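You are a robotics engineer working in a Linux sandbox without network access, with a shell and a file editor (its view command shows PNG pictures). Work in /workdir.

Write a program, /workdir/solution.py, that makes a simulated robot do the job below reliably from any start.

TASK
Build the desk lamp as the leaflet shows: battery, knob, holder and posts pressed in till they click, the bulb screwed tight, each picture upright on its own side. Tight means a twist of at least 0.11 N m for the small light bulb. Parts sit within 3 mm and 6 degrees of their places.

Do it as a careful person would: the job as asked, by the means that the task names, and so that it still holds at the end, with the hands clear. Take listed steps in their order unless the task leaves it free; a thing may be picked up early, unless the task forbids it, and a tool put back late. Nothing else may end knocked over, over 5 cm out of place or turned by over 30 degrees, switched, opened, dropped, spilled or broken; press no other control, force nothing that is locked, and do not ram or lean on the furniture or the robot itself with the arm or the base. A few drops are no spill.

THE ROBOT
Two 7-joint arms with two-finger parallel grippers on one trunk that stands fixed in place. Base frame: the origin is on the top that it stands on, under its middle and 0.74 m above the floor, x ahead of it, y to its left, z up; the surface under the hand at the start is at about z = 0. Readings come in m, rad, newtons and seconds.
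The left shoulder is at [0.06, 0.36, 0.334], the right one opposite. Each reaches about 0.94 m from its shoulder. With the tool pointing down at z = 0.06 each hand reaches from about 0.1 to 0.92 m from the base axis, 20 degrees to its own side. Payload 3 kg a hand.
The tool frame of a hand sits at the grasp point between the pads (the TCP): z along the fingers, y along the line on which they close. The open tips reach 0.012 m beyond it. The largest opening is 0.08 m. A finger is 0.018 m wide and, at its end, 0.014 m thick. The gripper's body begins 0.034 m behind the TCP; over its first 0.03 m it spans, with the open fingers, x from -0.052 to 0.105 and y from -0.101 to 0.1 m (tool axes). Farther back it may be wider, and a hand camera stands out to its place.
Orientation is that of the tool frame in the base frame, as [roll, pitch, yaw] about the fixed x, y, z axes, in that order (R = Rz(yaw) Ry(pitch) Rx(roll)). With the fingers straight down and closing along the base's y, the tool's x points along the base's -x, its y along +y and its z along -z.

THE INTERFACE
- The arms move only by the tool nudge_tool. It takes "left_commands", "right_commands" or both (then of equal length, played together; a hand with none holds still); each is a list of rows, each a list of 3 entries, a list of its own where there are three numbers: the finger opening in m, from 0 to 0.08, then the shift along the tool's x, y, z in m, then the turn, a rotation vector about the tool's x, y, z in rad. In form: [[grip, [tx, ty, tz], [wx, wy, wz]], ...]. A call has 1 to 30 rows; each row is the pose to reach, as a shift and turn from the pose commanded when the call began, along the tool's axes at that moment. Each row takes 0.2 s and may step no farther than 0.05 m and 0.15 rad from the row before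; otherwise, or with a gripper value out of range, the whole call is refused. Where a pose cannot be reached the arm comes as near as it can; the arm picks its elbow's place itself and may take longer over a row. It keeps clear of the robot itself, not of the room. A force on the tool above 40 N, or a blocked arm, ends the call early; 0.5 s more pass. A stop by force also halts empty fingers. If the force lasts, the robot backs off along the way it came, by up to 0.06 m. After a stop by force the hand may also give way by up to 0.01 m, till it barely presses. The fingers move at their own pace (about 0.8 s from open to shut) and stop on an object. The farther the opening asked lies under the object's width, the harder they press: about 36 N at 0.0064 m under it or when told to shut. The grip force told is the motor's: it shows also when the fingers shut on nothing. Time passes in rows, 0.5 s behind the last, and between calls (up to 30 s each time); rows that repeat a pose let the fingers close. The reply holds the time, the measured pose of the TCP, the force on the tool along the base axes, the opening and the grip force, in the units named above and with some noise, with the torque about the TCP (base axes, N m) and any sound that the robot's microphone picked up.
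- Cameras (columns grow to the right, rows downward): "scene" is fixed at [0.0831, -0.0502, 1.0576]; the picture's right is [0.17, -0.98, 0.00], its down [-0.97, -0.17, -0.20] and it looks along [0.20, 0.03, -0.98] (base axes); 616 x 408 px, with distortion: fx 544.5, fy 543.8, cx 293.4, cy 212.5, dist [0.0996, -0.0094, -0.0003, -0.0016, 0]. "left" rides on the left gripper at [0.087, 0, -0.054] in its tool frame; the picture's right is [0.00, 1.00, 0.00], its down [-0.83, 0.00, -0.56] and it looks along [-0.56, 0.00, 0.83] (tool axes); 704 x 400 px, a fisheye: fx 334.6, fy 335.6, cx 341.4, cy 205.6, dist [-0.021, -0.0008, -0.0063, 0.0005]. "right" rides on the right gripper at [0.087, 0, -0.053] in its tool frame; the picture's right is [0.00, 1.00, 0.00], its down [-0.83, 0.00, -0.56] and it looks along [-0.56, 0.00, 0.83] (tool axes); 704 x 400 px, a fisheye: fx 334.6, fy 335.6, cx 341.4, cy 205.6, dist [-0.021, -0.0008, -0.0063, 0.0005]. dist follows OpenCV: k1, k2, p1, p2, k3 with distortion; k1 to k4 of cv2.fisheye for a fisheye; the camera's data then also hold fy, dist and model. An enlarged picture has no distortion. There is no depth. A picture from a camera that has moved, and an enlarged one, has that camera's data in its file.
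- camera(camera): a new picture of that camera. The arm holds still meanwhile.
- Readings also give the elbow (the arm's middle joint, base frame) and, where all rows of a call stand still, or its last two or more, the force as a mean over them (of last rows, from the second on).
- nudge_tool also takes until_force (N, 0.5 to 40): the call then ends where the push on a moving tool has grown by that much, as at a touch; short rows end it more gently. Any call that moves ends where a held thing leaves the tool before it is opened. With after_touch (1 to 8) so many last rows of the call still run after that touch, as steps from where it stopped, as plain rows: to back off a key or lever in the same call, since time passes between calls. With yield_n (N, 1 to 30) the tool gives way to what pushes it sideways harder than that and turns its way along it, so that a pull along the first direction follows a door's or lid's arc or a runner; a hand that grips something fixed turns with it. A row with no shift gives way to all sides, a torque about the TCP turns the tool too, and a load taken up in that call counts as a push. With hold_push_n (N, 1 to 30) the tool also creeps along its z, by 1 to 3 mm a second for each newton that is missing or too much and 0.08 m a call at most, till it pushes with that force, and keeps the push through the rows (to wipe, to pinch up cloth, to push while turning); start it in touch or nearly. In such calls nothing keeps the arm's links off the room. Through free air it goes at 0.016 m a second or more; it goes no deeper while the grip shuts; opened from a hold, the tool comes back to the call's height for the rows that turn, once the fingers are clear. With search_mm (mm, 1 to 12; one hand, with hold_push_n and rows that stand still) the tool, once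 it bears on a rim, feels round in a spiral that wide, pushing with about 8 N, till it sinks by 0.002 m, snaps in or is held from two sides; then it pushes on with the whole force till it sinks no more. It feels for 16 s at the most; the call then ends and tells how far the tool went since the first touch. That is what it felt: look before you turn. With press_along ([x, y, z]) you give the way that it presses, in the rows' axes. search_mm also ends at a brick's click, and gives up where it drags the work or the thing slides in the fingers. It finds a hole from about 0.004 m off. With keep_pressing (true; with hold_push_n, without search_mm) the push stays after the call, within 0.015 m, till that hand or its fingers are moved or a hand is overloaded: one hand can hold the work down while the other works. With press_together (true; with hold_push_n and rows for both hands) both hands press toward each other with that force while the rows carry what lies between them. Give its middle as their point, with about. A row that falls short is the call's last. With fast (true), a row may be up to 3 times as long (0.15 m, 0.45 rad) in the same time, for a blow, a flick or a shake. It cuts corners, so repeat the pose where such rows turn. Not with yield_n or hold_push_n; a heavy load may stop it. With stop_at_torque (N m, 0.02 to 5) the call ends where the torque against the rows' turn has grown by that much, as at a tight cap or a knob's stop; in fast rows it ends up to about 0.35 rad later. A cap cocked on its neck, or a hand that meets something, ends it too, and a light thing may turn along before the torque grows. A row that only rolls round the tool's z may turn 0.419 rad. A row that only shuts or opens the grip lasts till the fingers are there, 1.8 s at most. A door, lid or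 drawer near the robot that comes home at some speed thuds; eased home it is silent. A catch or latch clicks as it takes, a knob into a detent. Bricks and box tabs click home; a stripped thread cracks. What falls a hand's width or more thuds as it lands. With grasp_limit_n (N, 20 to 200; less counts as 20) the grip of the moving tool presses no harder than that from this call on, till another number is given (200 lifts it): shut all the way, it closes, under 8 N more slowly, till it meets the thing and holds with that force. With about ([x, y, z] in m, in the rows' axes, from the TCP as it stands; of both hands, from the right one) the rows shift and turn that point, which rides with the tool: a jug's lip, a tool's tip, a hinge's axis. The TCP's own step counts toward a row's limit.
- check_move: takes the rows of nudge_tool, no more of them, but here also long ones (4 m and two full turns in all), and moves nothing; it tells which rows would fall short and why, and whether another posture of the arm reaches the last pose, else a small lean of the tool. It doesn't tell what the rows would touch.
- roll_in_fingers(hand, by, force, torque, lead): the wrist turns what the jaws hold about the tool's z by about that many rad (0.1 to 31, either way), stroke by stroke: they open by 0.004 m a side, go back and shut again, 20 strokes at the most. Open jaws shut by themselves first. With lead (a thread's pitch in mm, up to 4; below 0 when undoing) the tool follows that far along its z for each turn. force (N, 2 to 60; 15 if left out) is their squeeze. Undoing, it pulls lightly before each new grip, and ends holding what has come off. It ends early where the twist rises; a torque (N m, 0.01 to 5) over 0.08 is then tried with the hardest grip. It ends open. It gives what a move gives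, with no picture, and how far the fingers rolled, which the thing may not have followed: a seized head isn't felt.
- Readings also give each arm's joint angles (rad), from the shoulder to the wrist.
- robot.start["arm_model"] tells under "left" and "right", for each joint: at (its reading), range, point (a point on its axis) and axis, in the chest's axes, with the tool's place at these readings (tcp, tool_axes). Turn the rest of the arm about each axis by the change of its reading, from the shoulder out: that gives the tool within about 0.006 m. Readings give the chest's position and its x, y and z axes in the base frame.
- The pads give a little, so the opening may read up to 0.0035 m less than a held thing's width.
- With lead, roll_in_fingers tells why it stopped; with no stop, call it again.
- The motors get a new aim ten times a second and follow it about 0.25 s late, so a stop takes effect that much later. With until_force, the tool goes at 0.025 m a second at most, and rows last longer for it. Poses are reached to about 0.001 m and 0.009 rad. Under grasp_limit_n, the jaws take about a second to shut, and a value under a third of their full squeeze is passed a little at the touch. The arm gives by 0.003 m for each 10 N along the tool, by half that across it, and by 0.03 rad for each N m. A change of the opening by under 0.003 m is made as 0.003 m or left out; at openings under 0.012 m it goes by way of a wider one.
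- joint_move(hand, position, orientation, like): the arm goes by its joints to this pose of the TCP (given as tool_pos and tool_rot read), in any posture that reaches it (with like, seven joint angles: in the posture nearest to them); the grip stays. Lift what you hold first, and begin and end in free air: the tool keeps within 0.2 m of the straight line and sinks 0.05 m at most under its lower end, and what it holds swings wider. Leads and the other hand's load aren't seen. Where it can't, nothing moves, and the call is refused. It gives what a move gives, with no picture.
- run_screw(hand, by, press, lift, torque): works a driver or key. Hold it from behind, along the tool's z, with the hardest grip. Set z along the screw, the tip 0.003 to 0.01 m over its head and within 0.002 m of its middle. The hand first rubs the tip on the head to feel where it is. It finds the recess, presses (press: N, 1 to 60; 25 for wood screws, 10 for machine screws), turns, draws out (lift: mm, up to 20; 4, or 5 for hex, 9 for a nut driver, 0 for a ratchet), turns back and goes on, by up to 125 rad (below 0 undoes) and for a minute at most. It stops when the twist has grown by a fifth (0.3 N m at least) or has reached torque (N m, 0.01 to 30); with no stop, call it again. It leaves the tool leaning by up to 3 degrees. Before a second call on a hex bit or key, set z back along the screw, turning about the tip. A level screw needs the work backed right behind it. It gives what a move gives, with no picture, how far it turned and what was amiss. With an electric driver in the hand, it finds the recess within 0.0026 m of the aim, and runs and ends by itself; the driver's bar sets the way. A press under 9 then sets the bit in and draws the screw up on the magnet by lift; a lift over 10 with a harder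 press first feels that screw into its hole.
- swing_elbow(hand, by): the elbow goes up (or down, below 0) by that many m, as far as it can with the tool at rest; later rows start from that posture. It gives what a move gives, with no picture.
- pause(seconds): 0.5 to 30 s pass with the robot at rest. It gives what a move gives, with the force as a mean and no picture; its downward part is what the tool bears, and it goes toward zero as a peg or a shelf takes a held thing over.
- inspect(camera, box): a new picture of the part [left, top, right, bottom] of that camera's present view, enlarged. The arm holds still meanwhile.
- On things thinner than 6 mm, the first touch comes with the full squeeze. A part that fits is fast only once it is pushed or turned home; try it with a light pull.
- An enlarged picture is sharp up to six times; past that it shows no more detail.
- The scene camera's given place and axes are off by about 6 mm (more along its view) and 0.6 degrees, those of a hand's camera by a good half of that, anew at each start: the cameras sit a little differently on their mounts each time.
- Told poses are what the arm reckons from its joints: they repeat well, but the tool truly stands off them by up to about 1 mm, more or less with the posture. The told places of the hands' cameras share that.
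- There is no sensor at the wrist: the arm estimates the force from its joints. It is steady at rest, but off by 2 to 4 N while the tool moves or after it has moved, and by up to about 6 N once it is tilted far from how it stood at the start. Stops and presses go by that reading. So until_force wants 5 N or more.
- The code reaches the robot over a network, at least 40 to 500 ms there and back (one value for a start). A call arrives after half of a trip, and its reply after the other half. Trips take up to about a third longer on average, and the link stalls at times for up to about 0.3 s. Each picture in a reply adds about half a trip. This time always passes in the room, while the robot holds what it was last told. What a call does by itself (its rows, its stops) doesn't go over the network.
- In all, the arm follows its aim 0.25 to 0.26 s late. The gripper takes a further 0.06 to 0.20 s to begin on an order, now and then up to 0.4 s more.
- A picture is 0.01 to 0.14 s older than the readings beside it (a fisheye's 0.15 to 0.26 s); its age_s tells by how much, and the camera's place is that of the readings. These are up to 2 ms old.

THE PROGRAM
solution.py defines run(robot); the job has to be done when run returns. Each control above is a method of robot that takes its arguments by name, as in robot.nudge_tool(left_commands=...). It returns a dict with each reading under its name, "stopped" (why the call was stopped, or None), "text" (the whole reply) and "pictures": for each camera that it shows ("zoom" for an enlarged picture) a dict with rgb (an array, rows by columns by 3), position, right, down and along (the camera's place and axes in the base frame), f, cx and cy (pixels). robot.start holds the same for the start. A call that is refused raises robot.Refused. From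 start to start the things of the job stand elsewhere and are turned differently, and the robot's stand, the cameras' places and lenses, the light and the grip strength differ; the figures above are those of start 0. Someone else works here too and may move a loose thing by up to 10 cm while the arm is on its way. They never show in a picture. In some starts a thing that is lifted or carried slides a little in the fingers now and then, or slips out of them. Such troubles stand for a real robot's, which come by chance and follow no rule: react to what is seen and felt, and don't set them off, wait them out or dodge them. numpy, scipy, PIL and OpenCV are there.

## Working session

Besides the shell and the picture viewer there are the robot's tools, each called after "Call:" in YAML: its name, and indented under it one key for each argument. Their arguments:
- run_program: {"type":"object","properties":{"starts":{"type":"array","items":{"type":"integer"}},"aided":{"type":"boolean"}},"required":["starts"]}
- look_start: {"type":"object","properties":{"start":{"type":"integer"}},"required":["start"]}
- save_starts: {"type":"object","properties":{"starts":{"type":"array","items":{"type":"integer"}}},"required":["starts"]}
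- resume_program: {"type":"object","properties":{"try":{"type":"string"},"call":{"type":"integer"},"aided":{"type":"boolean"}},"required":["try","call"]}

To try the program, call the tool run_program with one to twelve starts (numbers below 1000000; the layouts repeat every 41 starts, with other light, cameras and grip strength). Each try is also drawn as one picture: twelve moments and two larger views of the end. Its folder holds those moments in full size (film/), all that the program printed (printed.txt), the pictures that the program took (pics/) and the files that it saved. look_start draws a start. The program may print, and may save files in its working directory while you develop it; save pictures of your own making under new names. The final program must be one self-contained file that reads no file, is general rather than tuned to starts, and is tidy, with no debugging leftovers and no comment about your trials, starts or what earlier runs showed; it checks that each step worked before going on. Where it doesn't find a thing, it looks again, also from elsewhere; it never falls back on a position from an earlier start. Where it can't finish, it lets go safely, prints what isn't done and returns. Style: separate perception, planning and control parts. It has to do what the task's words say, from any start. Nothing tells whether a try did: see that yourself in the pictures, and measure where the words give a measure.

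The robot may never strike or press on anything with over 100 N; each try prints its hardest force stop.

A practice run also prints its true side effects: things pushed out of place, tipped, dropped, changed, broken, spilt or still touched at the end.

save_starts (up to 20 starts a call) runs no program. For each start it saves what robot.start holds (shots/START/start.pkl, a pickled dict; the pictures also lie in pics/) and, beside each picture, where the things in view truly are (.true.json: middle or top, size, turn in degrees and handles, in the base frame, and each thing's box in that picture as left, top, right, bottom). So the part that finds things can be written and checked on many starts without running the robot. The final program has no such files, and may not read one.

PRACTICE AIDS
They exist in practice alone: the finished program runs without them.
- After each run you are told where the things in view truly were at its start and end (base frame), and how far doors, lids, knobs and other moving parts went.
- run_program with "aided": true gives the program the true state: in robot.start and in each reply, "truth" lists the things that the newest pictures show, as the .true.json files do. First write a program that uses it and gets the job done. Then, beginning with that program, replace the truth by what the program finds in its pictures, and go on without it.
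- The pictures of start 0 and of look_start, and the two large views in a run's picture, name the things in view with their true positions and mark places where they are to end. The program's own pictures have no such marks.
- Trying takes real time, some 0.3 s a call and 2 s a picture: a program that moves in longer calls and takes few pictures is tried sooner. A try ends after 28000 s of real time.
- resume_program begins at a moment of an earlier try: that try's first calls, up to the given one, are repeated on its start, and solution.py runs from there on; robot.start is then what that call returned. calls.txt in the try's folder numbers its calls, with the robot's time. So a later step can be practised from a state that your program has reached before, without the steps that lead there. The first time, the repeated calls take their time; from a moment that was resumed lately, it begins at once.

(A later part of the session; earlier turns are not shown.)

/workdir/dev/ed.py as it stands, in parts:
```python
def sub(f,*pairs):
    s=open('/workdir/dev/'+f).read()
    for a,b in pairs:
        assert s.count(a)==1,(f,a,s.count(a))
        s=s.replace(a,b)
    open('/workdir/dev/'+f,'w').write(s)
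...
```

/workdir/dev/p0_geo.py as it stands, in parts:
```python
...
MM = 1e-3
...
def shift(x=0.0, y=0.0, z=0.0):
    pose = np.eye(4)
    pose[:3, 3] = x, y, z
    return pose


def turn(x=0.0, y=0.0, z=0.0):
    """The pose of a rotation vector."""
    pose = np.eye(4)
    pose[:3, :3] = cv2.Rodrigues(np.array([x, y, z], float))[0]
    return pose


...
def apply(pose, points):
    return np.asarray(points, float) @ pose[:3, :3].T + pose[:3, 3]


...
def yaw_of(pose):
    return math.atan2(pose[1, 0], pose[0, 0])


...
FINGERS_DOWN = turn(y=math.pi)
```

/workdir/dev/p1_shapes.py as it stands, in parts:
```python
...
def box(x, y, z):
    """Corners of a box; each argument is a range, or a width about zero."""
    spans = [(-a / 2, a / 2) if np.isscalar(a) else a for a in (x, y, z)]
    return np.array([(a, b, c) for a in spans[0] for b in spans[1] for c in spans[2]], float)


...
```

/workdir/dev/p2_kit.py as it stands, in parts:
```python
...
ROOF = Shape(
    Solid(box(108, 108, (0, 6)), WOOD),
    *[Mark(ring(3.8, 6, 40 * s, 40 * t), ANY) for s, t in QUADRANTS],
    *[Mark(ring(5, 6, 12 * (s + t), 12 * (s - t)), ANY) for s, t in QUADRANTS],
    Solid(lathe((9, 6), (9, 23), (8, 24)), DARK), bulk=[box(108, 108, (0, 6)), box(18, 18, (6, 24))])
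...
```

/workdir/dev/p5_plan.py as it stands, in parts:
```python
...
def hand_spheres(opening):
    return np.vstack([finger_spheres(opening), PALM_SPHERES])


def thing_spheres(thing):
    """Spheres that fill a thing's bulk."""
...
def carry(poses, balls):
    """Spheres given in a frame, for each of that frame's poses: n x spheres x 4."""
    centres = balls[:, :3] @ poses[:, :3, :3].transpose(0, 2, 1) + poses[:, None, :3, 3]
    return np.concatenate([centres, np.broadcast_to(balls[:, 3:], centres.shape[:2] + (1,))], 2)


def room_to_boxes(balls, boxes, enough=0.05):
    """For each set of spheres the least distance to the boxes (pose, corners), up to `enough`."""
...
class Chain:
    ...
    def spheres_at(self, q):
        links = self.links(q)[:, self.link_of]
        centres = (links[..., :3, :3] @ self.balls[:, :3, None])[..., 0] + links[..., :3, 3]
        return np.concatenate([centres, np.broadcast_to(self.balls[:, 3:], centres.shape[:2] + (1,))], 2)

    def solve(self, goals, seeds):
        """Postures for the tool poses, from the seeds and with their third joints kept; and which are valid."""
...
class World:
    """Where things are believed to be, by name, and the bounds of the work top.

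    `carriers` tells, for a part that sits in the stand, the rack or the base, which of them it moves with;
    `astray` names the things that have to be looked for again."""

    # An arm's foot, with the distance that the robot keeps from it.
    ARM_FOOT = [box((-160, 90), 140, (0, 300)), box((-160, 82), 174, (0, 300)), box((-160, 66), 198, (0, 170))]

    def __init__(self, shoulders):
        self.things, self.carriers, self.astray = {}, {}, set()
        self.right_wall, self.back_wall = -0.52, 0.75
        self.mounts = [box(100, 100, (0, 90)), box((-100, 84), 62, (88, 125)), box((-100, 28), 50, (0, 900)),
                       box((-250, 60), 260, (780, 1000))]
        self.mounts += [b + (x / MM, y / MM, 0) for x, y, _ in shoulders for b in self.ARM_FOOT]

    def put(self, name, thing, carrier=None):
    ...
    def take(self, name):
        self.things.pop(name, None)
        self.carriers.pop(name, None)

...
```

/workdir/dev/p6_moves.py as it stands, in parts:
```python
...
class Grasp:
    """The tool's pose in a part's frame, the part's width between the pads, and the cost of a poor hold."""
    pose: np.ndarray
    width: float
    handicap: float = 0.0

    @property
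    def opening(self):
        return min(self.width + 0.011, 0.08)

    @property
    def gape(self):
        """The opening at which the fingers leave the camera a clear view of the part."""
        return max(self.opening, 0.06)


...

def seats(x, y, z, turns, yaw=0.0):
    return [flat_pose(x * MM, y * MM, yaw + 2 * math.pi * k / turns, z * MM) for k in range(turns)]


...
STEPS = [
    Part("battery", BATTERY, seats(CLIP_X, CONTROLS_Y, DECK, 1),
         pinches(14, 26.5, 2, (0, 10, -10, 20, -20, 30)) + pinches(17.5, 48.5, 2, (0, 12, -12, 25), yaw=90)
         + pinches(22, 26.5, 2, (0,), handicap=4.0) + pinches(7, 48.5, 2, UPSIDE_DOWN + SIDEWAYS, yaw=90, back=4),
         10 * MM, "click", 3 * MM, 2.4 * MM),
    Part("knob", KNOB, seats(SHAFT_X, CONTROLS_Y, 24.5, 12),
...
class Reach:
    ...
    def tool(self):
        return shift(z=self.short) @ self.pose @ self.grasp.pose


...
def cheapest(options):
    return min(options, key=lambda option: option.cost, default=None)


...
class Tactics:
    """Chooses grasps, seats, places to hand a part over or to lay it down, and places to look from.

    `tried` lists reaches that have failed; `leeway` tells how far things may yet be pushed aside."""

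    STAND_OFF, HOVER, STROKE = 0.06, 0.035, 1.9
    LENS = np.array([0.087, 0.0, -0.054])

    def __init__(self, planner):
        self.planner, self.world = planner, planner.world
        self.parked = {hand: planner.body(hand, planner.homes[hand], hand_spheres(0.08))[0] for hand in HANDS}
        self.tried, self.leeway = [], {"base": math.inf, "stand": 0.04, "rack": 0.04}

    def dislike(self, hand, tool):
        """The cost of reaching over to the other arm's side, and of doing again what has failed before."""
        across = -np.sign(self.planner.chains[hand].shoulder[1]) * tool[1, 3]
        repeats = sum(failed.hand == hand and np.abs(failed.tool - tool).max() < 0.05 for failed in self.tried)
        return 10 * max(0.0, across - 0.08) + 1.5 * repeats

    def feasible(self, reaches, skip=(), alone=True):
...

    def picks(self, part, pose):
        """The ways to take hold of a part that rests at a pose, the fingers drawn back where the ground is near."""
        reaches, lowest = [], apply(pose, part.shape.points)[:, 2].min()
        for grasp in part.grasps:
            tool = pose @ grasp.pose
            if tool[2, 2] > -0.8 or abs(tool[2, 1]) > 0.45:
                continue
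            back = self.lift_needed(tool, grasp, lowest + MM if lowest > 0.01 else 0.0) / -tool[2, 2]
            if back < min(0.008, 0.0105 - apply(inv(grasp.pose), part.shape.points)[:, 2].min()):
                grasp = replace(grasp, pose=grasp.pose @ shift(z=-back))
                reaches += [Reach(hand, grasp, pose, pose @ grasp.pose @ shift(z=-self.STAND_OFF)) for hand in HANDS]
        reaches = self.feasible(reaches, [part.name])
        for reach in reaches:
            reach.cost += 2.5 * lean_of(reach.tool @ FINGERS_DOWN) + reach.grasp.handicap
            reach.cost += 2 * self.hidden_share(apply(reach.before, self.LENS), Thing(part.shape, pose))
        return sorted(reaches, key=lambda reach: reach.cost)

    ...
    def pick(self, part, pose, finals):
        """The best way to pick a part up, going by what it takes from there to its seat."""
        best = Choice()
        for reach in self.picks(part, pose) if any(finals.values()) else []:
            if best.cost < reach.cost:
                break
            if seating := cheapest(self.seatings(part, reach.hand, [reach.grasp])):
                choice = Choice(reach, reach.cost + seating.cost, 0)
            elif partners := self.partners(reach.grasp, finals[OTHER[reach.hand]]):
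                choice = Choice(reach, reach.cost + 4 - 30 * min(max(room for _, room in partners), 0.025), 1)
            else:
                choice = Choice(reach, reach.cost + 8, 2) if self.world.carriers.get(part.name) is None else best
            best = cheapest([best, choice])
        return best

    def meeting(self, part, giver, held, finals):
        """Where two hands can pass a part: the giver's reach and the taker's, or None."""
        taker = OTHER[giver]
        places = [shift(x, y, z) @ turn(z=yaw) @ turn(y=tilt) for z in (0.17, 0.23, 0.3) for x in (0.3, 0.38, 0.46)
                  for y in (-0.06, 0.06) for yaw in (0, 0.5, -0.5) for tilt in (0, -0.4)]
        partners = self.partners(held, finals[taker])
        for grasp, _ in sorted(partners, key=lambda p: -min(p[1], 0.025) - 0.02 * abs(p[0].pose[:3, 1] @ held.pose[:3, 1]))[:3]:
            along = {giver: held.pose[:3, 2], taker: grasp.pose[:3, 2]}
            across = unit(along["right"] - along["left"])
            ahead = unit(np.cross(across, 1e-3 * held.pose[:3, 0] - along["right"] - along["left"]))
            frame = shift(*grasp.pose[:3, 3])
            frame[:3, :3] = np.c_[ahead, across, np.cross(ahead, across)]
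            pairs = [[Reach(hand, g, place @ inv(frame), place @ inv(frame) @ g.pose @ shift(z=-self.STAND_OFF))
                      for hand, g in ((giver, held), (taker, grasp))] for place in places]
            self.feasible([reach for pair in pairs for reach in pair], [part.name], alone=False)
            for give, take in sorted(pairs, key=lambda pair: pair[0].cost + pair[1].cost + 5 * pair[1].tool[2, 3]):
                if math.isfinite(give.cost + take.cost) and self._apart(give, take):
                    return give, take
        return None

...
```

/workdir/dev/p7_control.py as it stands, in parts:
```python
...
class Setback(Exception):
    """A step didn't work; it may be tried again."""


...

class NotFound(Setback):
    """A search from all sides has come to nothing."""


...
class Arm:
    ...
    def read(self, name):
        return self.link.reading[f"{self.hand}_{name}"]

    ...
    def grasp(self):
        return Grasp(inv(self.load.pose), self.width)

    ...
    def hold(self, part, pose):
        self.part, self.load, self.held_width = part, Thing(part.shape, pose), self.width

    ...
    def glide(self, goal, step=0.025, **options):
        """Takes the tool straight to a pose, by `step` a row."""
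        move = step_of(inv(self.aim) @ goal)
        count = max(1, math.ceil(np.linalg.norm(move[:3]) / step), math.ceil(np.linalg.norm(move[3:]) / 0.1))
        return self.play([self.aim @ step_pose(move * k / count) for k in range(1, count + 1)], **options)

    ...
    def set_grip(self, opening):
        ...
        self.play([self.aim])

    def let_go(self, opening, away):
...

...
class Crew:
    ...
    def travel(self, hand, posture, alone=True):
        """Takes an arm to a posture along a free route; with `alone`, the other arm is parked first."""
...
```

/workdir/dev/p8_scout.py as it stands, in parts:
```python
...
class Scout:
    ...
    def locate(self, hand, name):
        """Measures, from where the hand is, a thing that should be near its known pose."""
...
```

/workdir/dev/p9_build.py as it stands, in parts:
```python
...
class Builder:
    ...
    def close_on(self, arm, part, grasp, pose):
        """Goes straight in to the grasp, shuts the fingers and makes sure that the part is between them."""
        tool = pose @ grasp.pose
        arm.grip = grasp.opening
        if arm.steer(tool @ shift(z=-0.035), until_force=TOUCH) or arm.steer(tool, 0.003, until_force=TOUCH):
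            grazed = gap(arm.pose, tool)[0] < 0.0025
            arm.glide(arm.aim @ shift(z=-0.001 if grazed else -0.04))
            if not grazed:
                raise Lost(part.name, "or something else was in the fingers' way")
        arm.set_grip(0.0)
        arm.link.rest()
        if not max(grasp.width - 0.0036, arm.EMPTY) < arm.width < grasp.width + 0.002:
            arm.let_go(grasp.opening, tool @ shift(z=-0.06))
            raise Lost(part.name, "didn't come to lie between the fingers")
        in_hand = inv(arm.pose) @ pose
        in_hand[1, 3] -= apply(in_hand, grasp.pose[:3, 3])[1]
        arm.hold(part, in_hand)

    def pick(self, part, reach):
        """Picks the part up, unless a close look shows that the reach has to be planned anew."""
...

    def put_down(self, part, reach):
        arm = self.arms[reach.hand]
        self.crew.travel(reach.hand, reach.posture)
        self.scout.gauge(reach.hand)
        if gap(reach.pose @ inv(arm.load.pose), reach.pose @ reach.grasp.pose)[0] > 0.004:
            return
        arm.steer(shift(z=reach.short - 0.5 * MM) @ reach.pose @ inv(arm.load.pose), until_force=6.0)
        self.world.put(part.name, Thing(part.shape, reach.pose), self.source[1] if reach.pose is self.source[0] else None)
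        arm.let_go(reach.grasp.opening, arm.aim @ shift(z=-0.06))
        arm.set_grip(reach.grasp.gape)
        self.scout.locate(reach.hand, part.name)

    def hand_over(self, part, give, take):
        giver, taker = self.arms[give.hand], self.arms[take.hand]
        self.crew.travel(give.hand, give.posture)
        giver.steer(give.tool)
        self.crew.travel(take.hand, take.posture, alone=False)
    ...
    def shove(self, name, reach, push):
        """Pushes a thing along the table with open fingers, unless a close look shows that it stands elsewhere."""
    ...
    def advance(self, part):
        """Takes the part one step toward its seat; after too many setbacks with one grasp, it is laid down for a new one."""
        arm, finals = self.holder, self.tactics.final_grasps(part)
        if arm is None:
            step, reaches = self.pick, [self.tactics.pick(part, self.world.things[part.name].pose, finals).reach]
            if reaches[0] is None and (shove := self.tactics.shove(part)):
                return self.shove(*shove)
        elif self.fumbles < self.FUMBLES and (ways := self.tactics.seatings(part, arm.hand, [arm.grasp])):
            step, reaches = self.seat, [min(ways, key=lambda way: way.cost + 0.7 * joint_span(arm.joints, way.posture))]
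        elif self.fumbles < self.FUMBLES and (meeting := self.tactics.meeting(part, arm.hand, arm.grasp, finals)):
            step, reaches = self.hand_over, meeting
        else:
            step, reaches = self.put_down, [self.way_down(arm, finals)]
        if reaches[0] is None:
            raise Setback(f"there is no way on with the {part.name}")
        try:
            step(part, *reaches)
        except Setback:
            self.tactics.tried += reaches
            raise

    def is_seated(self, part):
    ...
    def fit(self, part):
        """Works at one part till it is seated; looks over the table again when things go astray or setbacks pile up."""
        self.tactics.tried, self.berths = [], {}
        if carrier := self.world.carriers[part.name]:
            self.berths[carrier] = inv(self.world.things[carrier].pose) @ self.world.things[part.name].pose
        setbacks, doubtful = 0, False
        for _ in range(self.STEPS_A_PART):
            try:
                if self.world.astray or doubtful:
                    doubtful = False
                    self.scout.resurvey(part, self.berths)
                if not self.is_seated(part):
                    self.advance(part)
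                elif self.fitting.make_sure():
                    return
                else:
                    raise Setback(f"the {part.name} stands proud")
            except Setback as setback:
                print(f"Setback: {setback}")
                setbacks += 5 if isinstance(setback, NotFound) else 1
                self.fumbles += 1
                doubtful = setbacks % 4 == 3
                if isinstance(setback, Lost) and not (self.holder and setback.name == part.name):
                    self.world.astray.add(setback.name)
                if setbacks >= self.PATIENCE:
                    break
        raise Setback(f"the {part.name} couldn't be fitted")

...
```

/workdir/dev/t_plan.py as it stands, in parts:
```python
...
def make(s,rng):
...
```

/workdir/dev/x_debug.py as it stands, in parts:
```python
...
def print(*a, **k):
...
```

```bash
cd /workdir/dev; cat x_debug.py x_drop2.py t_plan.py build.sh resume.sh log.sh ed.py; sed -n 1,200p dw.py
```

```text
# ---- development hooks (not part of the final program) ----
import pickle, time, sys, traceback, os
np.set_printoptions(precision=2, suppress=True, linewidth=170)
_D = dict(calls=0, fits=0, crew=None, t0=time.time())
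_logf = open('log.txt', 'w', buffering=1); _print0 = print
def print(*a, **k):
    _print0(*a, **k, file=_logf)
    if str(a[0]).startswith(('Stopped', 'The lamp')): _print0(*a)
def _who(n=2):
    f = sys._getframe(n); names = []
    while f and len(names) < 6:
        if f.f_code.co_name not in ('act', 'play', 'glide', 'steer', 'swing', '_act', 'rise', '_moved', 'rest', 'set_grip', '<genexpr>', '<module>', 'run', '_run', 'wrapper'): names.append(f.f_code.co_name)
        f = f.f_back
    return names[0] if names else ''
_act0 = Link.act
def _act(self, control, **a):
    _D['calls'] += 1
    r = _act0(self, control, **a)
    if r.get('truth'):
        with open('truth.pkl', 'ab') as f: pickle.dump((_D['calls'], r['truth']), f)
    if control == 'inspect':
        if r.get('heard'): print('     heard at inspect', r['heard'])
        return r
    hand = a.get('hand') or ('left' if 'left_commands' in a else 'right' if 'right_commands' in a else _D.get('hand', 'left'))
    _D['hand'] = hand
    extra = {k: v[:60] if isinstance(v, str) else v for k, v in r.items() if k not in _D.setdefault('keys', set(self.robot.start)) and k not in ('truth',) and 'mean force' not in k and 'joints allow' not in k and not k.startswith('stop')}
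    opts = {k: v for k, v in a.items() if k not in ('left_commands', 'right_commands', 'position', 'orientation', 'like', 'hand', 'seconds')}
    rows = a.get(hand + '_commands')
    print('%4d %6.1f %-9s %-5s %-10s' % (_D['calls'], r['clock'], _who(), hand, control[:10]), np.array(r[hand + '_tool_pos']) * 1e3, 'F', np.array(r[hand + '_force']).round(1),
          'Mz %.2f w %.1f g %.0f' % (r[hand + '_torque'][2], r[hand + '_grip_width'] * 1e3, r[hand + '_grasp_force']),
          ('rows %d %s' % (len(rows), np.r_[rows[-1][1], rows[-1][2]] * 1e3)) if rows else '', opts or '', extra or '', (r['stopped'] or '').replace('the force on the tool changed by as much as was asked', 'force').split('; the commanded')[0])
    with open('texts.txt', 'a') as f: f.write('--- %d %s\n%s\n' % (_D['calls'], control, r['text']))
    return r
Link.act = _act
_snap0 = Eye.snap
def _snap(self, *a, **k):
    v = _snap0(self, *a, **k); v.call = _D['calls']; v.hand = self.arm.hand; v.tool = self.arm.pose
    return v
Eye.snap = _snap
def _name(shape):
    for k, v in list(globals().items()) + list(PANELS.items()):
        if v is shape: return k
    return shape.pieces and [(type(p).__name__, p.points, p.colour, p.traced) for p in shape.pieces]
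_refine0 = refine
def refine(views, thing, frame, spread, reach, blockers=()):
    pose, match = _refine0(views, thing, frame, spread, reach, blockers)
    who = sys._getframe(1).f_code.co_name
    who = sys._getframe(2).f_code.co_name if who == 'settle' else who
    if who not in ('respin', 'spot', 'find_leaflet', 'in_fingers', 'in_seat', 'study'): _record(who, views, thing, frame, spread, reach, blockers, pose, match)
    return pose, match
_inf0 = in_fingers
def in_fingers(view, held, tool, spread=IN_HAND):
    pose, match = _inf0(view, held, tool, spread); _record('gauge' if spread is IN_HAND else 'taker', [view], held, tool, spread, .002, [], pose, match); return pose, match
_ins0 = in_seat
def in_seat(view, thing, blockers, spread=SEATED):
    pose, match = _ins0(view, thing, blockers, spread); _record('confirm' if spread is SEATED else 'berth', [view], thing, thing.pose, spread, .003, blockers, pose, match); return pose, match
_study0 = study
def study(views, lead, known):
    t0 = time.process_time(); find = _study0(views, lead, known); print('     study score %.2f at' % find.score, find.thing.middle * 1e3, 'z axis', find.thing.pose[:3, 2], '%.0fs' % (time.process_time() - t0))
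    for v in views: _record('study', [v], lead, lead.pose, TUMBLED, .005, known, find.thing.pose, match_of(v, lead.shape, find.thing.pose, known))
    return find
_leads0 = leads
def leads(views, shape, known):
    t0 = time.process_time(); out = _leads0(views, shape, known); print('     leads', [(t.middle[:2] * 1e3).round().tolist() for t in out[:6]], '%.0fs' % (time.process_time() - t0)); return out
def _record(who, views, thing, frame, spread, reach, blockers, pose, match):
        _D['fits'] += 1; v = views[-1]
        d = step_of(inv(frame) @ pose @ inv(thing.pose) @ frame)
        print('     fit %d (call %d) %s %s match %.2f moved' % (_D['fits'], v.call, who, str(_name(thing.shape))[:8], match), d * 1e3)
        with open('fits.pkl', 'ab') as f:
            pickle.dump(dict(n=_D['fits'], call=v.call, who=who, shape=_name(thing.shape), prior=thing.pose, pose=pose, frame=frame, spread=spread, reach=reach, match=match,
                             blockers=[(_name(b.shape), b.pose) for b in blockers], hands=[(_name(b.shape), b.pose) for b in v.hands], cam=v.pose, f=v.f, c=v.centre, tool=v.tool,
                             balance=v.balance, jpg=cv2.imencode('.jpg', v.rgb, [cv2.IMWRITE_JPEG_QUALITY, 97])[1]), f)
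_wide0 = Scout.wide_views
def _wide(self, survey):
    vs = _wide0(self, survey)
    for v in vs:
        with open('wide.pkl', 'ab') as f:
            pickle.dump(dict(call=v.call, hands=[(_name(b.shape), b.pose) for b in v.hands], cam=v.pose, f=v.f, c=v.centre, balance=v.balance, jpg=cv2.imencode('.jpg', v.rgb, [cv2.IMWRITE_JPEG_QUALITY, 97])[1]), f)
    return vs
Scout.wide_views = _wide
_run0 = run
def run(robot):
    try: _run0(robot)
    except Exception:
        print('Error', traceback.format_exc()); _print0(traceback.format_exc()[-600:])
    print('===== end after call', _D['calls'], 'cpu %.0f real %.0f' % (time.process_time(), time.time() - _D['t0']))
_fit0 = Builder.fit
def _fit(self, part):
    _D['crew'] = self.crew
    c = self.crew
    print('=====', part.name, 'after call', _D['calls'], 'cpu %.0f real %.0f' % (time.process_time(), time.time() - _D['t0']))
    state = dict(things={n: (_name(t.shape), t.pose) for n, t in c.world.things.items()}, carriers=dict(c.world.carriers), wall=c.world.right_wall, calls=_D['calls'],
                 eyes={h: (e.mount, e.balance, {k: v for k, v in e.lens.items()}) for h, e in c.eyes.items()}, start={k: v for k, v in c.link.robot.start.items() if k != 'pictures'} if 'start' not in _D else _D['start'],
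                 grips={h: a.grip for h, a in c.arms.items()}, part=part.name)
    pickle.dump(state, open('state_%s.pkl' % part.name.replace(' ', ''), 'wb'))
    return _fit0(self, part)
Builder.fit = _fit
def _shape(n): return PANELS[n] if n in PANELS else globals()[n]
def restore(robot, path):
    st = pickle.load(open(path, 'rb')); _D['start'] = st['start']; _D['calls'] = st['calls']
    now = dict(robot.start)
    robot.start.setdefault('arm_model', st['start']['arm_model'])
    robot.start['pictures'] = {h: st['eyes'][h][2] for h in HANDS}
    for k, v in st['start'].items(): robot.start.setdefault(k, v)
    b = Builder(robot); c = b.crew
    c.link.act('pause', seconds=.5)
    for h in HANDS:
        c.eyes[h].mount, c.eyes[h].balance, _ = st['eyes'][h]; c.arms[h].grip = st['grips'][h]; c.arms[h].aim = c.arms[h].pose
    for n, (s, p) in st['things'].items(): c.world.put(n, Thing(_shape(s), p), st['carriers'][n])
    c.world.right_wall = st['wall']
    return b, [p.name for p in STEPS].index(st['part'])

# development only: lets each part fall once somewhere on its way, to practise finding it again
_S = dict(rng=None, done=set())
def _let_fall(arm, goal):
    rng = _S['rng']; _S['done'].add(arm.part.name)
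    move = goal[:3, 3] - arm.aim[:3, 3]; length = np.linalg.norm(move); speed = min(rng.uniform(0.01, 0.04), length / 6)
    k0 = int(rng.integers(0, 3)); w = min(arm.width + .012, .08); spin = rng.normal() * 0.03
    poses = [shift(*unit(move) * speed * k) @ arm.aim @ turn(y=spin * k) for k in range(1, 7)]
    print('===== DROP', arm.part.name, 'at', arm.held.middle * 1e3, 'speed', unit(move) * speed * 5)
    rows = [[arm.grip if k < k0 else w, s[:3].tolist(), s[3:].tolist()] for k, s in enumerate(step_of(inv(arm.aim) @ p) for p in poses)]
    arm.link.act('nudge_tool', **{arm.hand + '_commands': rows}); arm.aim = arm.pose; arm.set_grip(0.0)
_swing0 = Arm.swing
def _swing(self, stops):
    for stop in stops:
        start = self.joints; legs = math.ceil(joint_span(start, stop) / 0.85)
        for q in np.linspace(start, stop, legs + 1)[1:]:
            if self.part and self.part.name not in _S['done'] and self.part.name in DROPS and _S['rng'].random() < 0.45:
                _let_fall(self, self.chain.tool_at((q + self.joints) / 2 if _S['rng'].random() < .3 else q)[0])
            _swing0(self, [q])
Arm.swing = _swing
_lineup0 = Fitting.line_up
def _lineup(self):
    self.crew.travel(self.arm.hand, self.reach.posture)
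    if self.part.name not in _S['done'] and self.part.name in DROPS:
        r = _S['rng'].normal(size=2) * 0.02; _let_fall(self.arm, shift(*r, 0.01) @ self.arm.aim)
    return _lineup0(self)
Fitting.line_up = _lineup
_fit1 = Builder.fit
def _fit2(self, part):
    if _S['rng'] is None: _S['rng'] = np.random.default_rng(int(abs(self.world.things['base'].pose[0, 3]) * 1e4) + SEED)
    if part.name == 'bulb' and self.world.carriers.get('holder') != 'base': return
    if (part.name in PANELS or part.name == 'roof') and any(self.world.carriers.get(n) != 'base' for n in POST_NAMES): return
    try: _fit1(self, part)
    except Setback as e:
        print('===== FAILED', part.name, e); _print0('FAILED', part.name); self.world.astray.clear()
        if self.holder: raise
Builder.fit = _fit2
Builder.PATIENCE = 7
_track0 = Scout.track_down
def _track(self, part, views):
    try: _track0(self, part, views)
    finally:
        st = dict(things={n: (_name(t.shape), t.pose) for n, t in self.world.things.items()}, carriers=dict(self.world.carriers), wall=self.world.right_wall,
                  start={k: v for k, v in self.crew.link.robot.start.items() if k != 'pictures'}, part=part.name, calls=_D['calls'])
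        pickle.dump(st, open('lost_%s_%d.pkl' % (part.name.replace(' ', ''), _D['calls']), 'wb'))
Scout.track_down = _track
DROPS = [p.name for p in STEPS]; SEED = 0
import pickle,json,sys,time
for _f in ['p0_geo','p1_shapes','p2_kit','p3_vision','p4_find','p5_plan','p6_moves']: exec(open(f'/workdir/dev/{_f}.py').read())
np.set_printoptions(precision=2,suppress=True,linewidth=170)
def tpose(t,z=0): return flat_pose(*t['centre'][:2],math.radians(t['yaw']),z)
def make(s,rng):
    st=pickle.load(open(f'/workdir/shots/{s}/start.pkl','rb')); T={}
    for c in ('scene','left','right'):
        for t in json.load(open(f'/workdir/shots/{s}/pics/000_{c}.true.json'))['things']: T[t['name']+(str(t['centre']) if 'post' in t['name'] else '')]=t
    import os
    f=f'/workdir/runs/008_start{s}/views.pkl'
    if os.path.exists(f): T.update(pickle.load(open(f,'rb'))[1])
    C={h:Chain(st,h) for h in HANDS}; W=World([c.shoulder for c in C.values()])
    def add(n,S,key,rest=np.eye(4),yaw=None):
        if key not in T: print('missing',key,end=' '); return
        t=T[key]; P=turn(z=math.radians(t['yaw']) if yaw is None else yaw)@rest
        W.put(n,Thing(S,shift(*(np.array(t['centre'])-apply(P,S.middle))[:2])@P))
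    add('base',BASE,'lamp base'); add('stand',STAND,'lamp parts stand'); add('battery',BATTERY,'lamp battery'); add('knob',KNOB,'dimmer knob'); add('roof',ROOF,'lamp roof')
    add('holder',HOLDER,'bulb holder',STANCES[HOLDER][0],rng.uniform(0,6.28)); add('bulb',BULB,'small light bulb',STANCES[BULB][0],rng.uniform(0,6.28))
    if 'stand' in W.things:
        for n,p in zip(POST_NAMES,STAND_PLACES): W.put(n,Thing(POST,W.things['stand'].pose@shift(*np.array(p)*MM)),'stand')
    else:
        for n,t in zip(POST_NAMES,[t for k,t in T.items() if 'post' in k]): W.put(n,Thing(POST,tpose(t,.018)),'stand')
    ps={n:t for n in PANELS for k,t in T.items() if n in k}
    for n,t in ps.items(): W.put(n,Thing(PANELS[n],tpose(t,.004)),'rack')
    if len(ps)==4: W.put('rack',Thing(RACK,flat_pose(*np.mean([t['centre'][:2] for t in ps.values()],0),math.radians(t['yaw']))))
    t=T['lamp leaflet']; W.put('leaflet',Thing(LEAFLET,tpose(t)@shift(0,-.093,.006)@turn(x=math.pi/3)))
    return W,Tactics(Planner(W,C))
if __name__=='__main__':
  for s in eval(sys.argv[1]):
    W,K=make(s,np.random.default_rng(s)); line=[]; t0=time.time()
    for part in STEPS:
        if part.name not in W.things: continue
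        fin=K.final_grasps(part); txt=part.name[:6]+':'
        for it in range(3):
            c=K.pick(part,W.things[part.name].pose,fin); r,ch=c.reach,c.changes
            if r is None:
                sh=K.shove(part)
                if sh is None: txt+='NOPICK'; break
                txt+='PUSH%s%s'%(sh[0],(sh[2][:2]*1e3).round()); W.move(sh[0],shift(*sh[2])@W.things[sh[0]].pose); fin=K.final_grasps(part); continue
            txt+='%s%.1f'%(r.hand[0],r.cost)+('/%d°'%math.degrees(lean_of(r.tool@FINGERS_DOWN)) if lean_of(r.tool@FINGERS_DOWN)>.05 else '')
            W.take(part.name); h,g=r.hand,r.grasp
            if ch==2:
                p=K.resting_place(part,h,g,fin)
                if p is None: txt+='NOREST'; break
                W.put(part.name,Thing(part.shape,p.pose)); txt+='_'; continue
            if ch==1:
                m=K.meeting(part,h,g,fin)
                if m is None: txt+='NOMEET'; break
                txt+='(z%d,%.2f,%.1f)'%(g.pose[2,3]*1e3,m[1].tool[2,3],m[0].cost+m[1].cost); h,g=m[1].hand,m[1].grasp
            se=cheapest(K.seatings(part,h,[g])); txt+='>%.1f'%se.cost; break
        W.put(part.name,Thing(part.shape,W.things['base'].pose@part.seats[0]),'base'); line.append(txt)
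    print(s,' '.join(line),'%.0fs'%(time.time()-t0),flush=True)
#!/bin/bash
# usage: build.sh extra-files...
cd /workdir/dev; cat p[0-9]_*.py "$@" > ../solution.py; python3 -m py_compile ../solution.py
#!/bin/bash
# usage: resume.sh run part [last-part] [extra files]   -> builds a solution that goes on from the saved state
cd /workdir/dev; run=$1; part=$2; last=$3; shift 3
cat > /tmp/x_resume.py <<EOF
def run(robot):
    builder, k = restore(robot, '/workdir/runs/$run/state_$part.pkl')
    for part in STEPS[k:]:
        builder.fit(part)
        if part.name.replace(' ', '') == '$last': break
    pickle.dump(0, open('end.pkl', 'wb'))
    try: Builder.fit(builder, STEPS[STEPS.index(part) + 1]) if False else None
    except Exception: pass
    for hand in HANDS: builder.crew.park(hand)
EOF
./build.sh x_debug.py /tmp/x_resume.py "$@"
python3 -c "
import pickle; print('resume at call', pickle.load(open('/workdir/runs/$run/state_$part.pkl','rb'))['calls'])"
#!/bin/bash
# usage: log.sh run first-call last-call     (or: log.sh run  -> setbacks only)
f=/workdir/runs/$1/log.txt; [ -f $f ] || f=/workdir/runs/$1/printed.txt
if [ -z "$2" ]; then awk '/^ *[0-9]+ +[0-9.]+ /{c=$1} /^Setback|^=====|Error/{ if ($0!=p) printf "[%s] %s; ", c, ($1=="=====" ? $2 $3 : $0); p=$0}' $f | sed 's/Setback: //g; s/after//g' | cut -c1-${W:-900}; echo; exit; fi
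awk -v a=$2 -v b=$3 '/^ *[0-9]+ +[0-9.]+ /{c=$1} c>=a && c<=b' $f | grep -v "${X:-joint_move.*g [0-9]* *$\|pause}" | sed -E 's/nudge_tool //; s/stopped in row ([0-9]+) \((left|right) hand\): /STOP\1 /g; s/the force on the tool changed by as much as was asked[^{]*/force /; s/\{.STOP[^,}]*//; s/ +/ /g; s/\[ /[/g; s/until_force/uf/; s/([0-9]\.[0-9])[0-9]+([] ])/\1\2/3g' | cut -c1-${W:-190}
def sub(f,*pairs):
    s=open('/workdir/dev/'+f).read()
    for a,b in pairs:
        assert s.count(a)==1,(f,a,s.count(a))
        s=s.replace(a,b)
    open('/workdir/dev/'+f,'w').write(s)
def cut(f,first,last,new):
    """replace from the text `first` up to (not including) the text `last` (None: the end)"""
    s=open('/workdir/dev/'+f).read()
    assert s.count(first)==1,(f,first,s.count(first))
    a=s.index(first); b=len(s) if last is None else s.index(last,a+1)
    open('/workdir/dev/'+f,'w').write(s[:a]+new+s[b:])
import pickle,json,sys,time,glob
for _f in ['p0_geo','p1_shapes','p2_kit','p3_vision','p4_find','p5_plan','p6_moves']: exec(open(f'/workdir/dev/{_f}.py').read())
np.set_printoptions(precision=2,suppress=True,linewidth=170)
def _shape(n): return Shape(*[globals()[t](p/MM,c,tr) for t,p,c,tr in n]) if isinstance(n,list) else PANELS[n] if n in PANELS else globals()[n]
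def state(path):
    st=pickle.load(open(path,'rb')); C={h:Chain(st['start'],h) for h in HANDS}; W=World([c.shoulder for c in C.values()])
    for n,(s,p) in st['things'].items(): W.put(n,Thing(_shape(s),p),st['carriers'][n])
    W.right_wall=st['wall']; return W,Tactics(Planner(W,C))
def plot(W,balls=None,f='/workdir/tmp/a.png',k=800):
    im=np.full((int(.9*k),int(1.3*k),3),255,'u1'); px=lambda p:np.c_[(.65-p[:,1])*k,(.82-p[:,0])*k].astype(np.int32)
    for P,b in W.boxes()[2:]:
        c=apply(P,b); cv2.polylines(im,[cv2.convexHull(px(c))],True,(0,0,0) if c[:,2].max()>.05 else (0,140,0),1)
    for n,t in W.things.items(): cv2.putText(im,n,tuple(px(t.middle[None])[0].tolist()),0,.35,(200,0,0))
    if balls is not None:
        for b in balls: cv2.circle(im,tuple(px(b[None,:3])[0].tolist()),int(b[3]*k),(0,0,255),1)
    if f: cv2.imwrite(f,im)
    return im
PART={p.name:p for p in STEPS}
def fits(run):
    out=[]
    with open(f'/workdir/runs/{run}/fits.pkl','rb') as f:
        while True:
            try: out.append(pickle.load(f))
            except EOFError: return {o['n']:o for o in out}
def fview(o):
    return View(dict(rgb=cv2.imdecode(o['jpg'],1),f=o['f'],cx=o['c'][0],cy=o['c'][1]),o['cam'],o['balance'],[Thing(_shape(n),p) for n,p in o['hands']])
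def fblock(o): return [Thing(_shape(n),p) for n,p in o['blockers']]
def G(im,gam=.55): return (255*(im[...,::-1]/255.)**gam).astype('u1')
def draw(v,items,im=None):
    im=G(v.rgb).copy() if im is None else im
    for shape,pose,b in items:
        L=outline(v,shape,inv(v.pose)@pose,b,500)
        for p,r in zip(L.pixels,L.rim): cv2.circle(im,tuple((p*16).round().astype(int)),14,(0,255,255) if r else (255,0,255),-1,cv2.LINE_AA,4)
    return im
def tile(ims,cols,w=None):
    if w: ims=[cv2.resize(i,(w,int(w*i.shape[0]/i.shape[1])),interpolation=cv2.INTER_AREA) for i in ims]
    H=max(i.shape[0] for i in ims); Wd=max(i.shape[1] for i in ims); ims=[np.pad(i,((0,H-i.shape[0]),(0,Wd-i.shape[1]),(0,0))) for i in ims]
    while len(ims)%cols: ims.append(ims[0]*0)
    cv2.imwrite('/workdir/tmp/a.png',np.vstack([np.hstack(ims[i:i+cols]) for i in range(0,len(ims),cols)]))
def show(run,ns,cols=3,w=520):
    F=fits(run); ims=[]
    for n in ns:
        o=F[n]; v=fview(o); im=draw(v,[(_shape(o['shape']),o['pose'],fblock(o))]); cv2.putText(im,'%d %s %.2f'%(n,o['who'],o['match']),(8,28),0,.9,(255,255,255),2); ims.append(im)
    tile(ims,cols,w)
if __name__=='__main__' and len(sys.argv)>2 and sys.argv[0].endswith('dw.py'): show(sys.argv[1],eval(sys.argv[2]),*map(int,sys.argv[3:]))
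```

```bash
cd /workdir/dev; export OMP_NUM_THREADS=1; cat > /tmp/t.py <<'EOF'
import sys; sys.argv=['x']
exec(open('t_plan.py').read().split("if __name__")[0])
W,K=make(0,np.random.default_rng(0)); part=STEPS[0]
print(W.things['battery'].middle*1e3, math.degrees(yaw_of(W.things['battery'].pose)))
old=[box((-160,72),190,(0,25)), box((-150,66),150,(0,150)), box(120,120,(0,300))]
W.mounts=W.mounts[:4]+[b+(60,y,0) for y in (360,-360) for b in old]
for r in K.picks(part,W.things['battery'].pose)[:10]:
    balls=carry(np.linspace(r.before,r.tool,5),hand_spheres(r.grasp.opening))
    q=K.planner.chains[r.hand].solve(r.tool[None],r.posture)[0]
    print(r.hand,'%.2f'%r.cost,r.grasp.width,r.tool[:3,2],[ (room_to_boxes(balls,[(np.eye(4),b*MM)]).min()*1e3).round() for b in W.mounts], [ (room_to_boxes(K.planner.chains[r.hand].spheres_at(q)[:,6:],[(np.eye(4),b*MM)]).min()*1e3).round() for b in W.mounts])
EOF
python3 /tmp/t.py; grep -n "robot's body\|would meet" /workdir/runs/035_start52/texts.txt | head -20
```

```text
[  79.  -183.     8.5] 119.99999999999999
left 3.01 0.0485 [-0.37 -0.21 -0.91] [np.float64(23.0), np.float64(30.0), np.float64(50.0), np.float64(50.0), np.float64(50.0), np.float64(50.0), np.float64(50.0), np.float64(25.0), np.float64(18.0), np.float64(34.0)] [np.float64(50.0), np.float64(33.0), np.float64(17.0), np.float64(50.0), np.float64(50.0), np.float64(50.0), np.float64(50.0), np.float64(50.0), np.float64(50.0), np.float64(50.0)]
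left 3.21 0.0485 [-0.18 -0.1  -0.98] [np.float64(29.0), np.float64(44.0), np.float64(50.0), np.float64(50.0), np.float64(50.0), np.float64(50.0), np.float64(50.0), np.float64(25.0), np.float64(11.0), np.float64(26.0)] [np.float64(50.0), np.float64(27.0), np.float64(16.0), np.float64(50.0), np.float64(50.0), np.float64(50.0), np.float64(50.0), np.float64(50.0), np.float64(50.0), np.float64(50.0)]
2693:left hand out of reach, approached as far as the arm can: row 6 (row 6: the arm would meet the robot's body; short by 0.005 m and 0.0 rad)
2796:left hand out of reach, approached as far as the arm can: row 6 (row 6: the arm would meet the robot's body; short by 0.022 m and 0.0 rad)
2859:left hand out of reach, approached as far as the arm can: row 2 (row 2: the arm would meet the robot's body; short by 0.021 m and 0.0 rad)
3210:left hand out of reach, approached as far as the arm can: row 6 (row 6: the arm would meet the robot's body; short by 0.022 m and 0.0 rad)
3442:left hand out of reach, approached as far as the arm can: row 6 (row 6: the arm would meet the robot's body; short by 0.004 m and 0.0 rad)
3545:left hand out of reach, approached as far as the arm can: row 6 (row 6: the arm would meet the robot's body; short by 0.022 m and 0.0 rad)
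3777:left hand out of reach, approached as far as the arm can: row 5 (row 5: the arm would meet the robot's body; short by 0.003 m and 0.0 rad)
4168:left hand out of reach, approached as far as the arm can: row 6 (row 6: the arm would meet the robot's body; short by 0.022 m and 0.0 rad)
4400:left hand out of reach, approached as far as the arm can: row 6 (row 6: the arm would meet the robot's body; short by 0.005 m and 0.0 rad)
4503:left hand out of reach, approached as far as the arm can: row 6 (row 6: the arm would meet the robot's body; short by 0.022 m and 0.0 rad)
4735:left hand out of reach, approached as far as the arm can: row 6 (row 6: the arm would meet the robot's body; short by 0.005 m and 0.0 rad)
5126:left hand out of reach, approached as far as the arm can: row 6 (row 6: the arm would meet the robot's body; short by 0.022 m and 0.0 rad)
5358:left hand out of reach, approached as far as the arm can: row 6 (row 6: the arm would meet the robot's body; short by 0.004 m and 0.0 rad)
5461:left hand out of reach, approached as far as the arm can: row 6 (row 6: the arm would meet the robot's body; short by 0.02 m and 0.0 rad)
5693:left hand out of reach, approached as far as the arm can: row 6 (row 6: the arm would meet the robot's body; short by 0.005 m and 0.0 rad)
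6084:left hand out of reach, approached as far as the arm can: row 6 (row 6: the arm would meet the robot's body; short by 0.022 m and 0.0 rad)
```

```bash
cd /workdir/dev; export OMP_NUM_THREADS=1; cat > /tmp/e.py <<'EOF'
from ed import *
sub('p5_plan.py',
('''    # An arm's foot, with the distance that the robot keeps from it.
    ARM_FOOT = [box((-160, 90), 140, (0, 300)), box((-160, 82), 174, (0, 300)), box((-160, 66), 198, (0, 170))]
''','''    # An arm's foot, with some of the distance that the robot keeps from it.
    ARM_FOOT = [box((-160, 80), 130, (0, 300)), box((-160, 70), 160, (0, 170)), box((-160, 72), 190, (0, 25))]
'''))
sub('p6_moves.py',
('''    """The tool's pose in a part's frame, the part's width between the pads, and the cost of a poor hold."""
    pose: np.ndarray
    width: float
    handicap: float = 0.0
''','''    """The tool's pose in a part's frame, the part's width between the pads, and the cost of a poor hold.

    In a `rough` grasp the part may be narrower than that, and there is no telling how it comes to sit."""
    pose: np.ndarray
    width: float
    handicap: float = 0.0
    rough: bool = False
'''),
('''def seats(x, y, z, turns, yaw=0.0):''','''def rough_grasps(thing):
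    """Grasps from any side on a thing as it lies, narrow ones and wide ones."""
    shape, balls, grasps = thing.shape, thing_spheres(thing), []
    size = shape.high - shape.low
    length = size * (np.arange(3) == np.argmax(size))
    spots = [(0, 0, 0.017)] if shape is ROOF else [shape.middle + share * length for share in (0, 0.25, -0.25, 0.4, -0.4)]
    level = math.atan2(*apply(thing.pose, [length, 0 * length]).T[1::-1] @ (1, -1))
    for spot, k, pitch in itertools.product(spots if size.max() > 0.07 else spots[:1], range(24), np.linspace(-0.9, 0.9, 7)):
        tool = shift(*apply(thing.pose, spot)) @ turn(z=level + k * math.pi / 12) @ FINGERS_DOWN @ turn(y=pitch)
        x, y, z, radius = carry(inv(tool)[None], balls)[0].T
        between = (np.abs(x) < 0.008 + radius) & (z < 0.008 + radius)
        low, high = (y - radius)[between].min(), (y + radius)[between].max()
        pose = inv(thing.pose) @ tool @ shift(y=(low + high) / 2)
        grasps += [Grasp(pose, width, 40 * (0.072 - width) + 10 * (high - low) + 20 * np.linalg.norm(spot - spots[0]), True)
                   for width in (0.022, 0.032, 0.042, 0.056, 0.072) if width > high - low]
    return grasps


def seats(x, y, z, turns, yaw=0.0):'''),
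('''    `tried` lists reaches that have failed; `leeway` tells how far things may yet be pushed aside."""''',
 '''    `tried` lists reaches that have failed, and `barred` those that an arm couldn't follow;
    `leeway` tells how far things may yet be pushed aside."""'''),
('''        self.tried, self.leeway = [], {''','''        self.tried, self.barred, self.leeway = [], [], {'''),
('''        across = -np.sign(self.planner.chains[hand].shoulder[1]) * tool[1, 3]
        repeats = sum(failed.hand == hand and np.abs(failed.tool - tool).max() < 0.05 for failed in self.tried)
        return 10 * max(0.0, across - 0.08) + 1.5 * repeats
''','''        def count(failures):
            return sum(failed.hand == hand and (np.abs(failed.tool - tool) < (0.1, 0.1, 0.1, 0.015)).all() for failed in failures)

        across = -np.sign(self.planner.chains[hand].shoulder[1]) * tool[1, 3]
        return math.inf if count(self.barred) else 10 * max(0.0, across - 0.08) + 1.5 * count(self.tried)
'''),
('''    def picks(self, part, pose):
        """The ways to take hold of a part that rests at a pose, the fingers drawn back where the ground is near."""
        reaches, lowest = [], apply(pose, part.shape.points)[:, 2].min()
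        for grasp in part.grasps:
            tool = pose @ grasp.pose
            if tool[2, 2] > -0.8 or abs(tool[2, 1]) > 0.45:
''','''    def picks(self, part, pose, grasps):
        """The ways to take hold of a part that rests at a pose, the fingers drawn back where the ground is near."""
        reaches, lowest = [], apply(pose, part.shape.points)[:, 2].min()
        for grasp in grasps:
            tool = pose @ grasp.pose
            if not grasp.rough and (tool[2, 2] > -0.8 or abs(tool[2, 1]) > 0.45):
'''),
('''            if back < min(0.008, 0.0105 - apply(inv(grasp.pose), part.shape.points)[:, 2].min()):''',
 '''            if back < min(0.014 if grasp.rough else 0.008, 0.0105 - apply(inv(grasp.pose), part.shape.points)[:, 2].min()):'''),
('''for reach in self.picks(part, pose) if any''','''for reach in self.picks(part, pose, part.grasps) if any'''),
('''    def meeting(self''','''    def snatch(self, part):
        """The best way to get a loose part out of where it lies by a rough grasp, or None."""
        thing = self.world.things[part.name]
        return None if self.world.carriers[part.name] else cheapest(self.picks(part, thing.pose, rough_grasps(thing)))

    def meeting(self'''),
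)
sub('p7_control.py',
('''    """A step didn't work; it may be tried again."""
''','''    """A step didn't work; it may be tried again. `weight` is how much patience it takes."""
    weight = 1
'''),
('''class NotFound(Setback):
    """A search from all sides has come to nothing."""
''','''class DeadEnd(Setback):
    """A search from all sides, or for any way on, has come to nothing."""
    weight = 4
'''))
s=open('p8_scout.py').read().replace('NotFound','DeadEnd'); open('p8_scout.py','w').write(s)
sub('p9_build.py',
('''        if not max(grasp.width - 0.0036, arm.EMPTY) < arm.width < grasp.width + 0.002:''',
 '''        if not max(0.0 if grasp.rough else grasp.width - 0.0036, arm.EMPTY) < arm.width < grasp.width + 0.002:'''),
('''    def put_down(self, part, reach):''','''    def snatch(self, part, reach):
        """Picks the part up by a rough grasp, after which it has to be laid down and looked at anew."""
        arm, pose = self.arms[reach.hand], reach.pose
        self.crew.travel(reach.hand, reach.posture)
        arm.set_grip(reach.grasp.opening)
        self.close_on(arm, part, reach.grasp, pose)
        self.source, self.fumbles = (pose, None), self.FUMBLES
        self.world.take(part.name)
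        arm.glide(shift(z=0.01) @ arm.aim, 0.005)
        arm.glide(arm.aim @ shift(z=-0.04), 0.012)

    def put_down(self, part, reach):'''),
('''        if arm is None:
            step, reaches = self.pick, [self.tactics.pick(part, self.world.things[part.name].pose, finals).reach]
            if reaches[0] is None and (shove := self.tactics.shove(part)):
                return self.shove(*shove)
''','''        if arm is None:
            step, reaches = self.pick, [self.tactics.pick(part, self.world.things[part.name].pose, finals).reach]
            hard_to_get = reaches[0] is None or self.fumbles >= self.FUMBLES
            if hard_to_get and any(finals.values()) and (reach := self.tactics.snatch(part)):
                step, reaches = self.snatch, [reach]
            elif reaches[0] is None and (shove := self.tactics.shove(part)):
                return self.shove(*shove)
'''),
('''            raise Setback(f"there is no way on with the {part.name}")
        try:
            step(part, *reaches)
        except Setback:
            self.tactics.tried += reaches
            raise
''','''            raise DeadEnd(f"there is no way on with the {part.name}")
        try:
            step(part, *reaches)
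        except Setback as setback:
            (self.tactics.barred if isinstance(setback, OutOfReach) else self.tactics.tried).extend(reaches)
            raise
'''),
('''        self.tactics.tried, self.berths = [], {}''','''        self.tactics.tried, self.tactics.barred, self.berths, self.fumbles = [], [], {}, 0'''),
('''                setbacks += 5 if isinstance(setback, NotFound) else 1
                self.fumbles += 1
                doubtful = setbacks % 4 == 3
''','''                setbacks += setback.weight
                self.fumbles += 1
                doubtful = setbacks % 4 == 3 or isinstance(setback, DeadEnd)
'''),
('''        arm.let_go(reach.grasp.opening, arm.aim @ shift(z=-0.06))
        arm.set_grip(reach.grasp.gape)
        self.scout.locate(reach.hand, part.name)
''','''        arm.let_go(reach.grasp.opening, arm.aim @ shift(z=-0.06))
        arm.set_grip(reach.grasp.gape)
        if self.fumbles >= self.FUMBLES and not self.world.carriers[part.name]:
            self.fumbles = 0
            self.scout.make_out(part, self.world.things[part.name])
        else:
            self.scout.locate(reach.hand, part.name)
'''),
)
EOF
PYTHONPATH=. python3 /tmp/e.py; grep -n "track_down" -A14 p8_scout.py | sed -n 18,50p
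```

```text
100-        known, best = self.world.others(), Find(0.0, None)
101-        for survey in ([], SURVEYS[1]):
102-            for lead in leads(self.wide_views(survey) or views, part.shape, known)[:3]:
103-                if close := list(self.close_views(lead, (0.05, 0.55, 0.55))):
104-                    best = max(best, study(close, lead, known), key=lambda find: find.score)
105-                if best.score > 0.6:
106-                    break
107-            if best.score > 0.45:
108-                return self.world.put(part.name, best.thing)
109-        raise DeadEnd(f"the {part.name} isn't to be found")
110-
111-    def close_views(self, thing, slants, taken=()):
112-        """Yields a view of a thing at each slant, from sides that differ from each other and from the cameras `taken`."""
```

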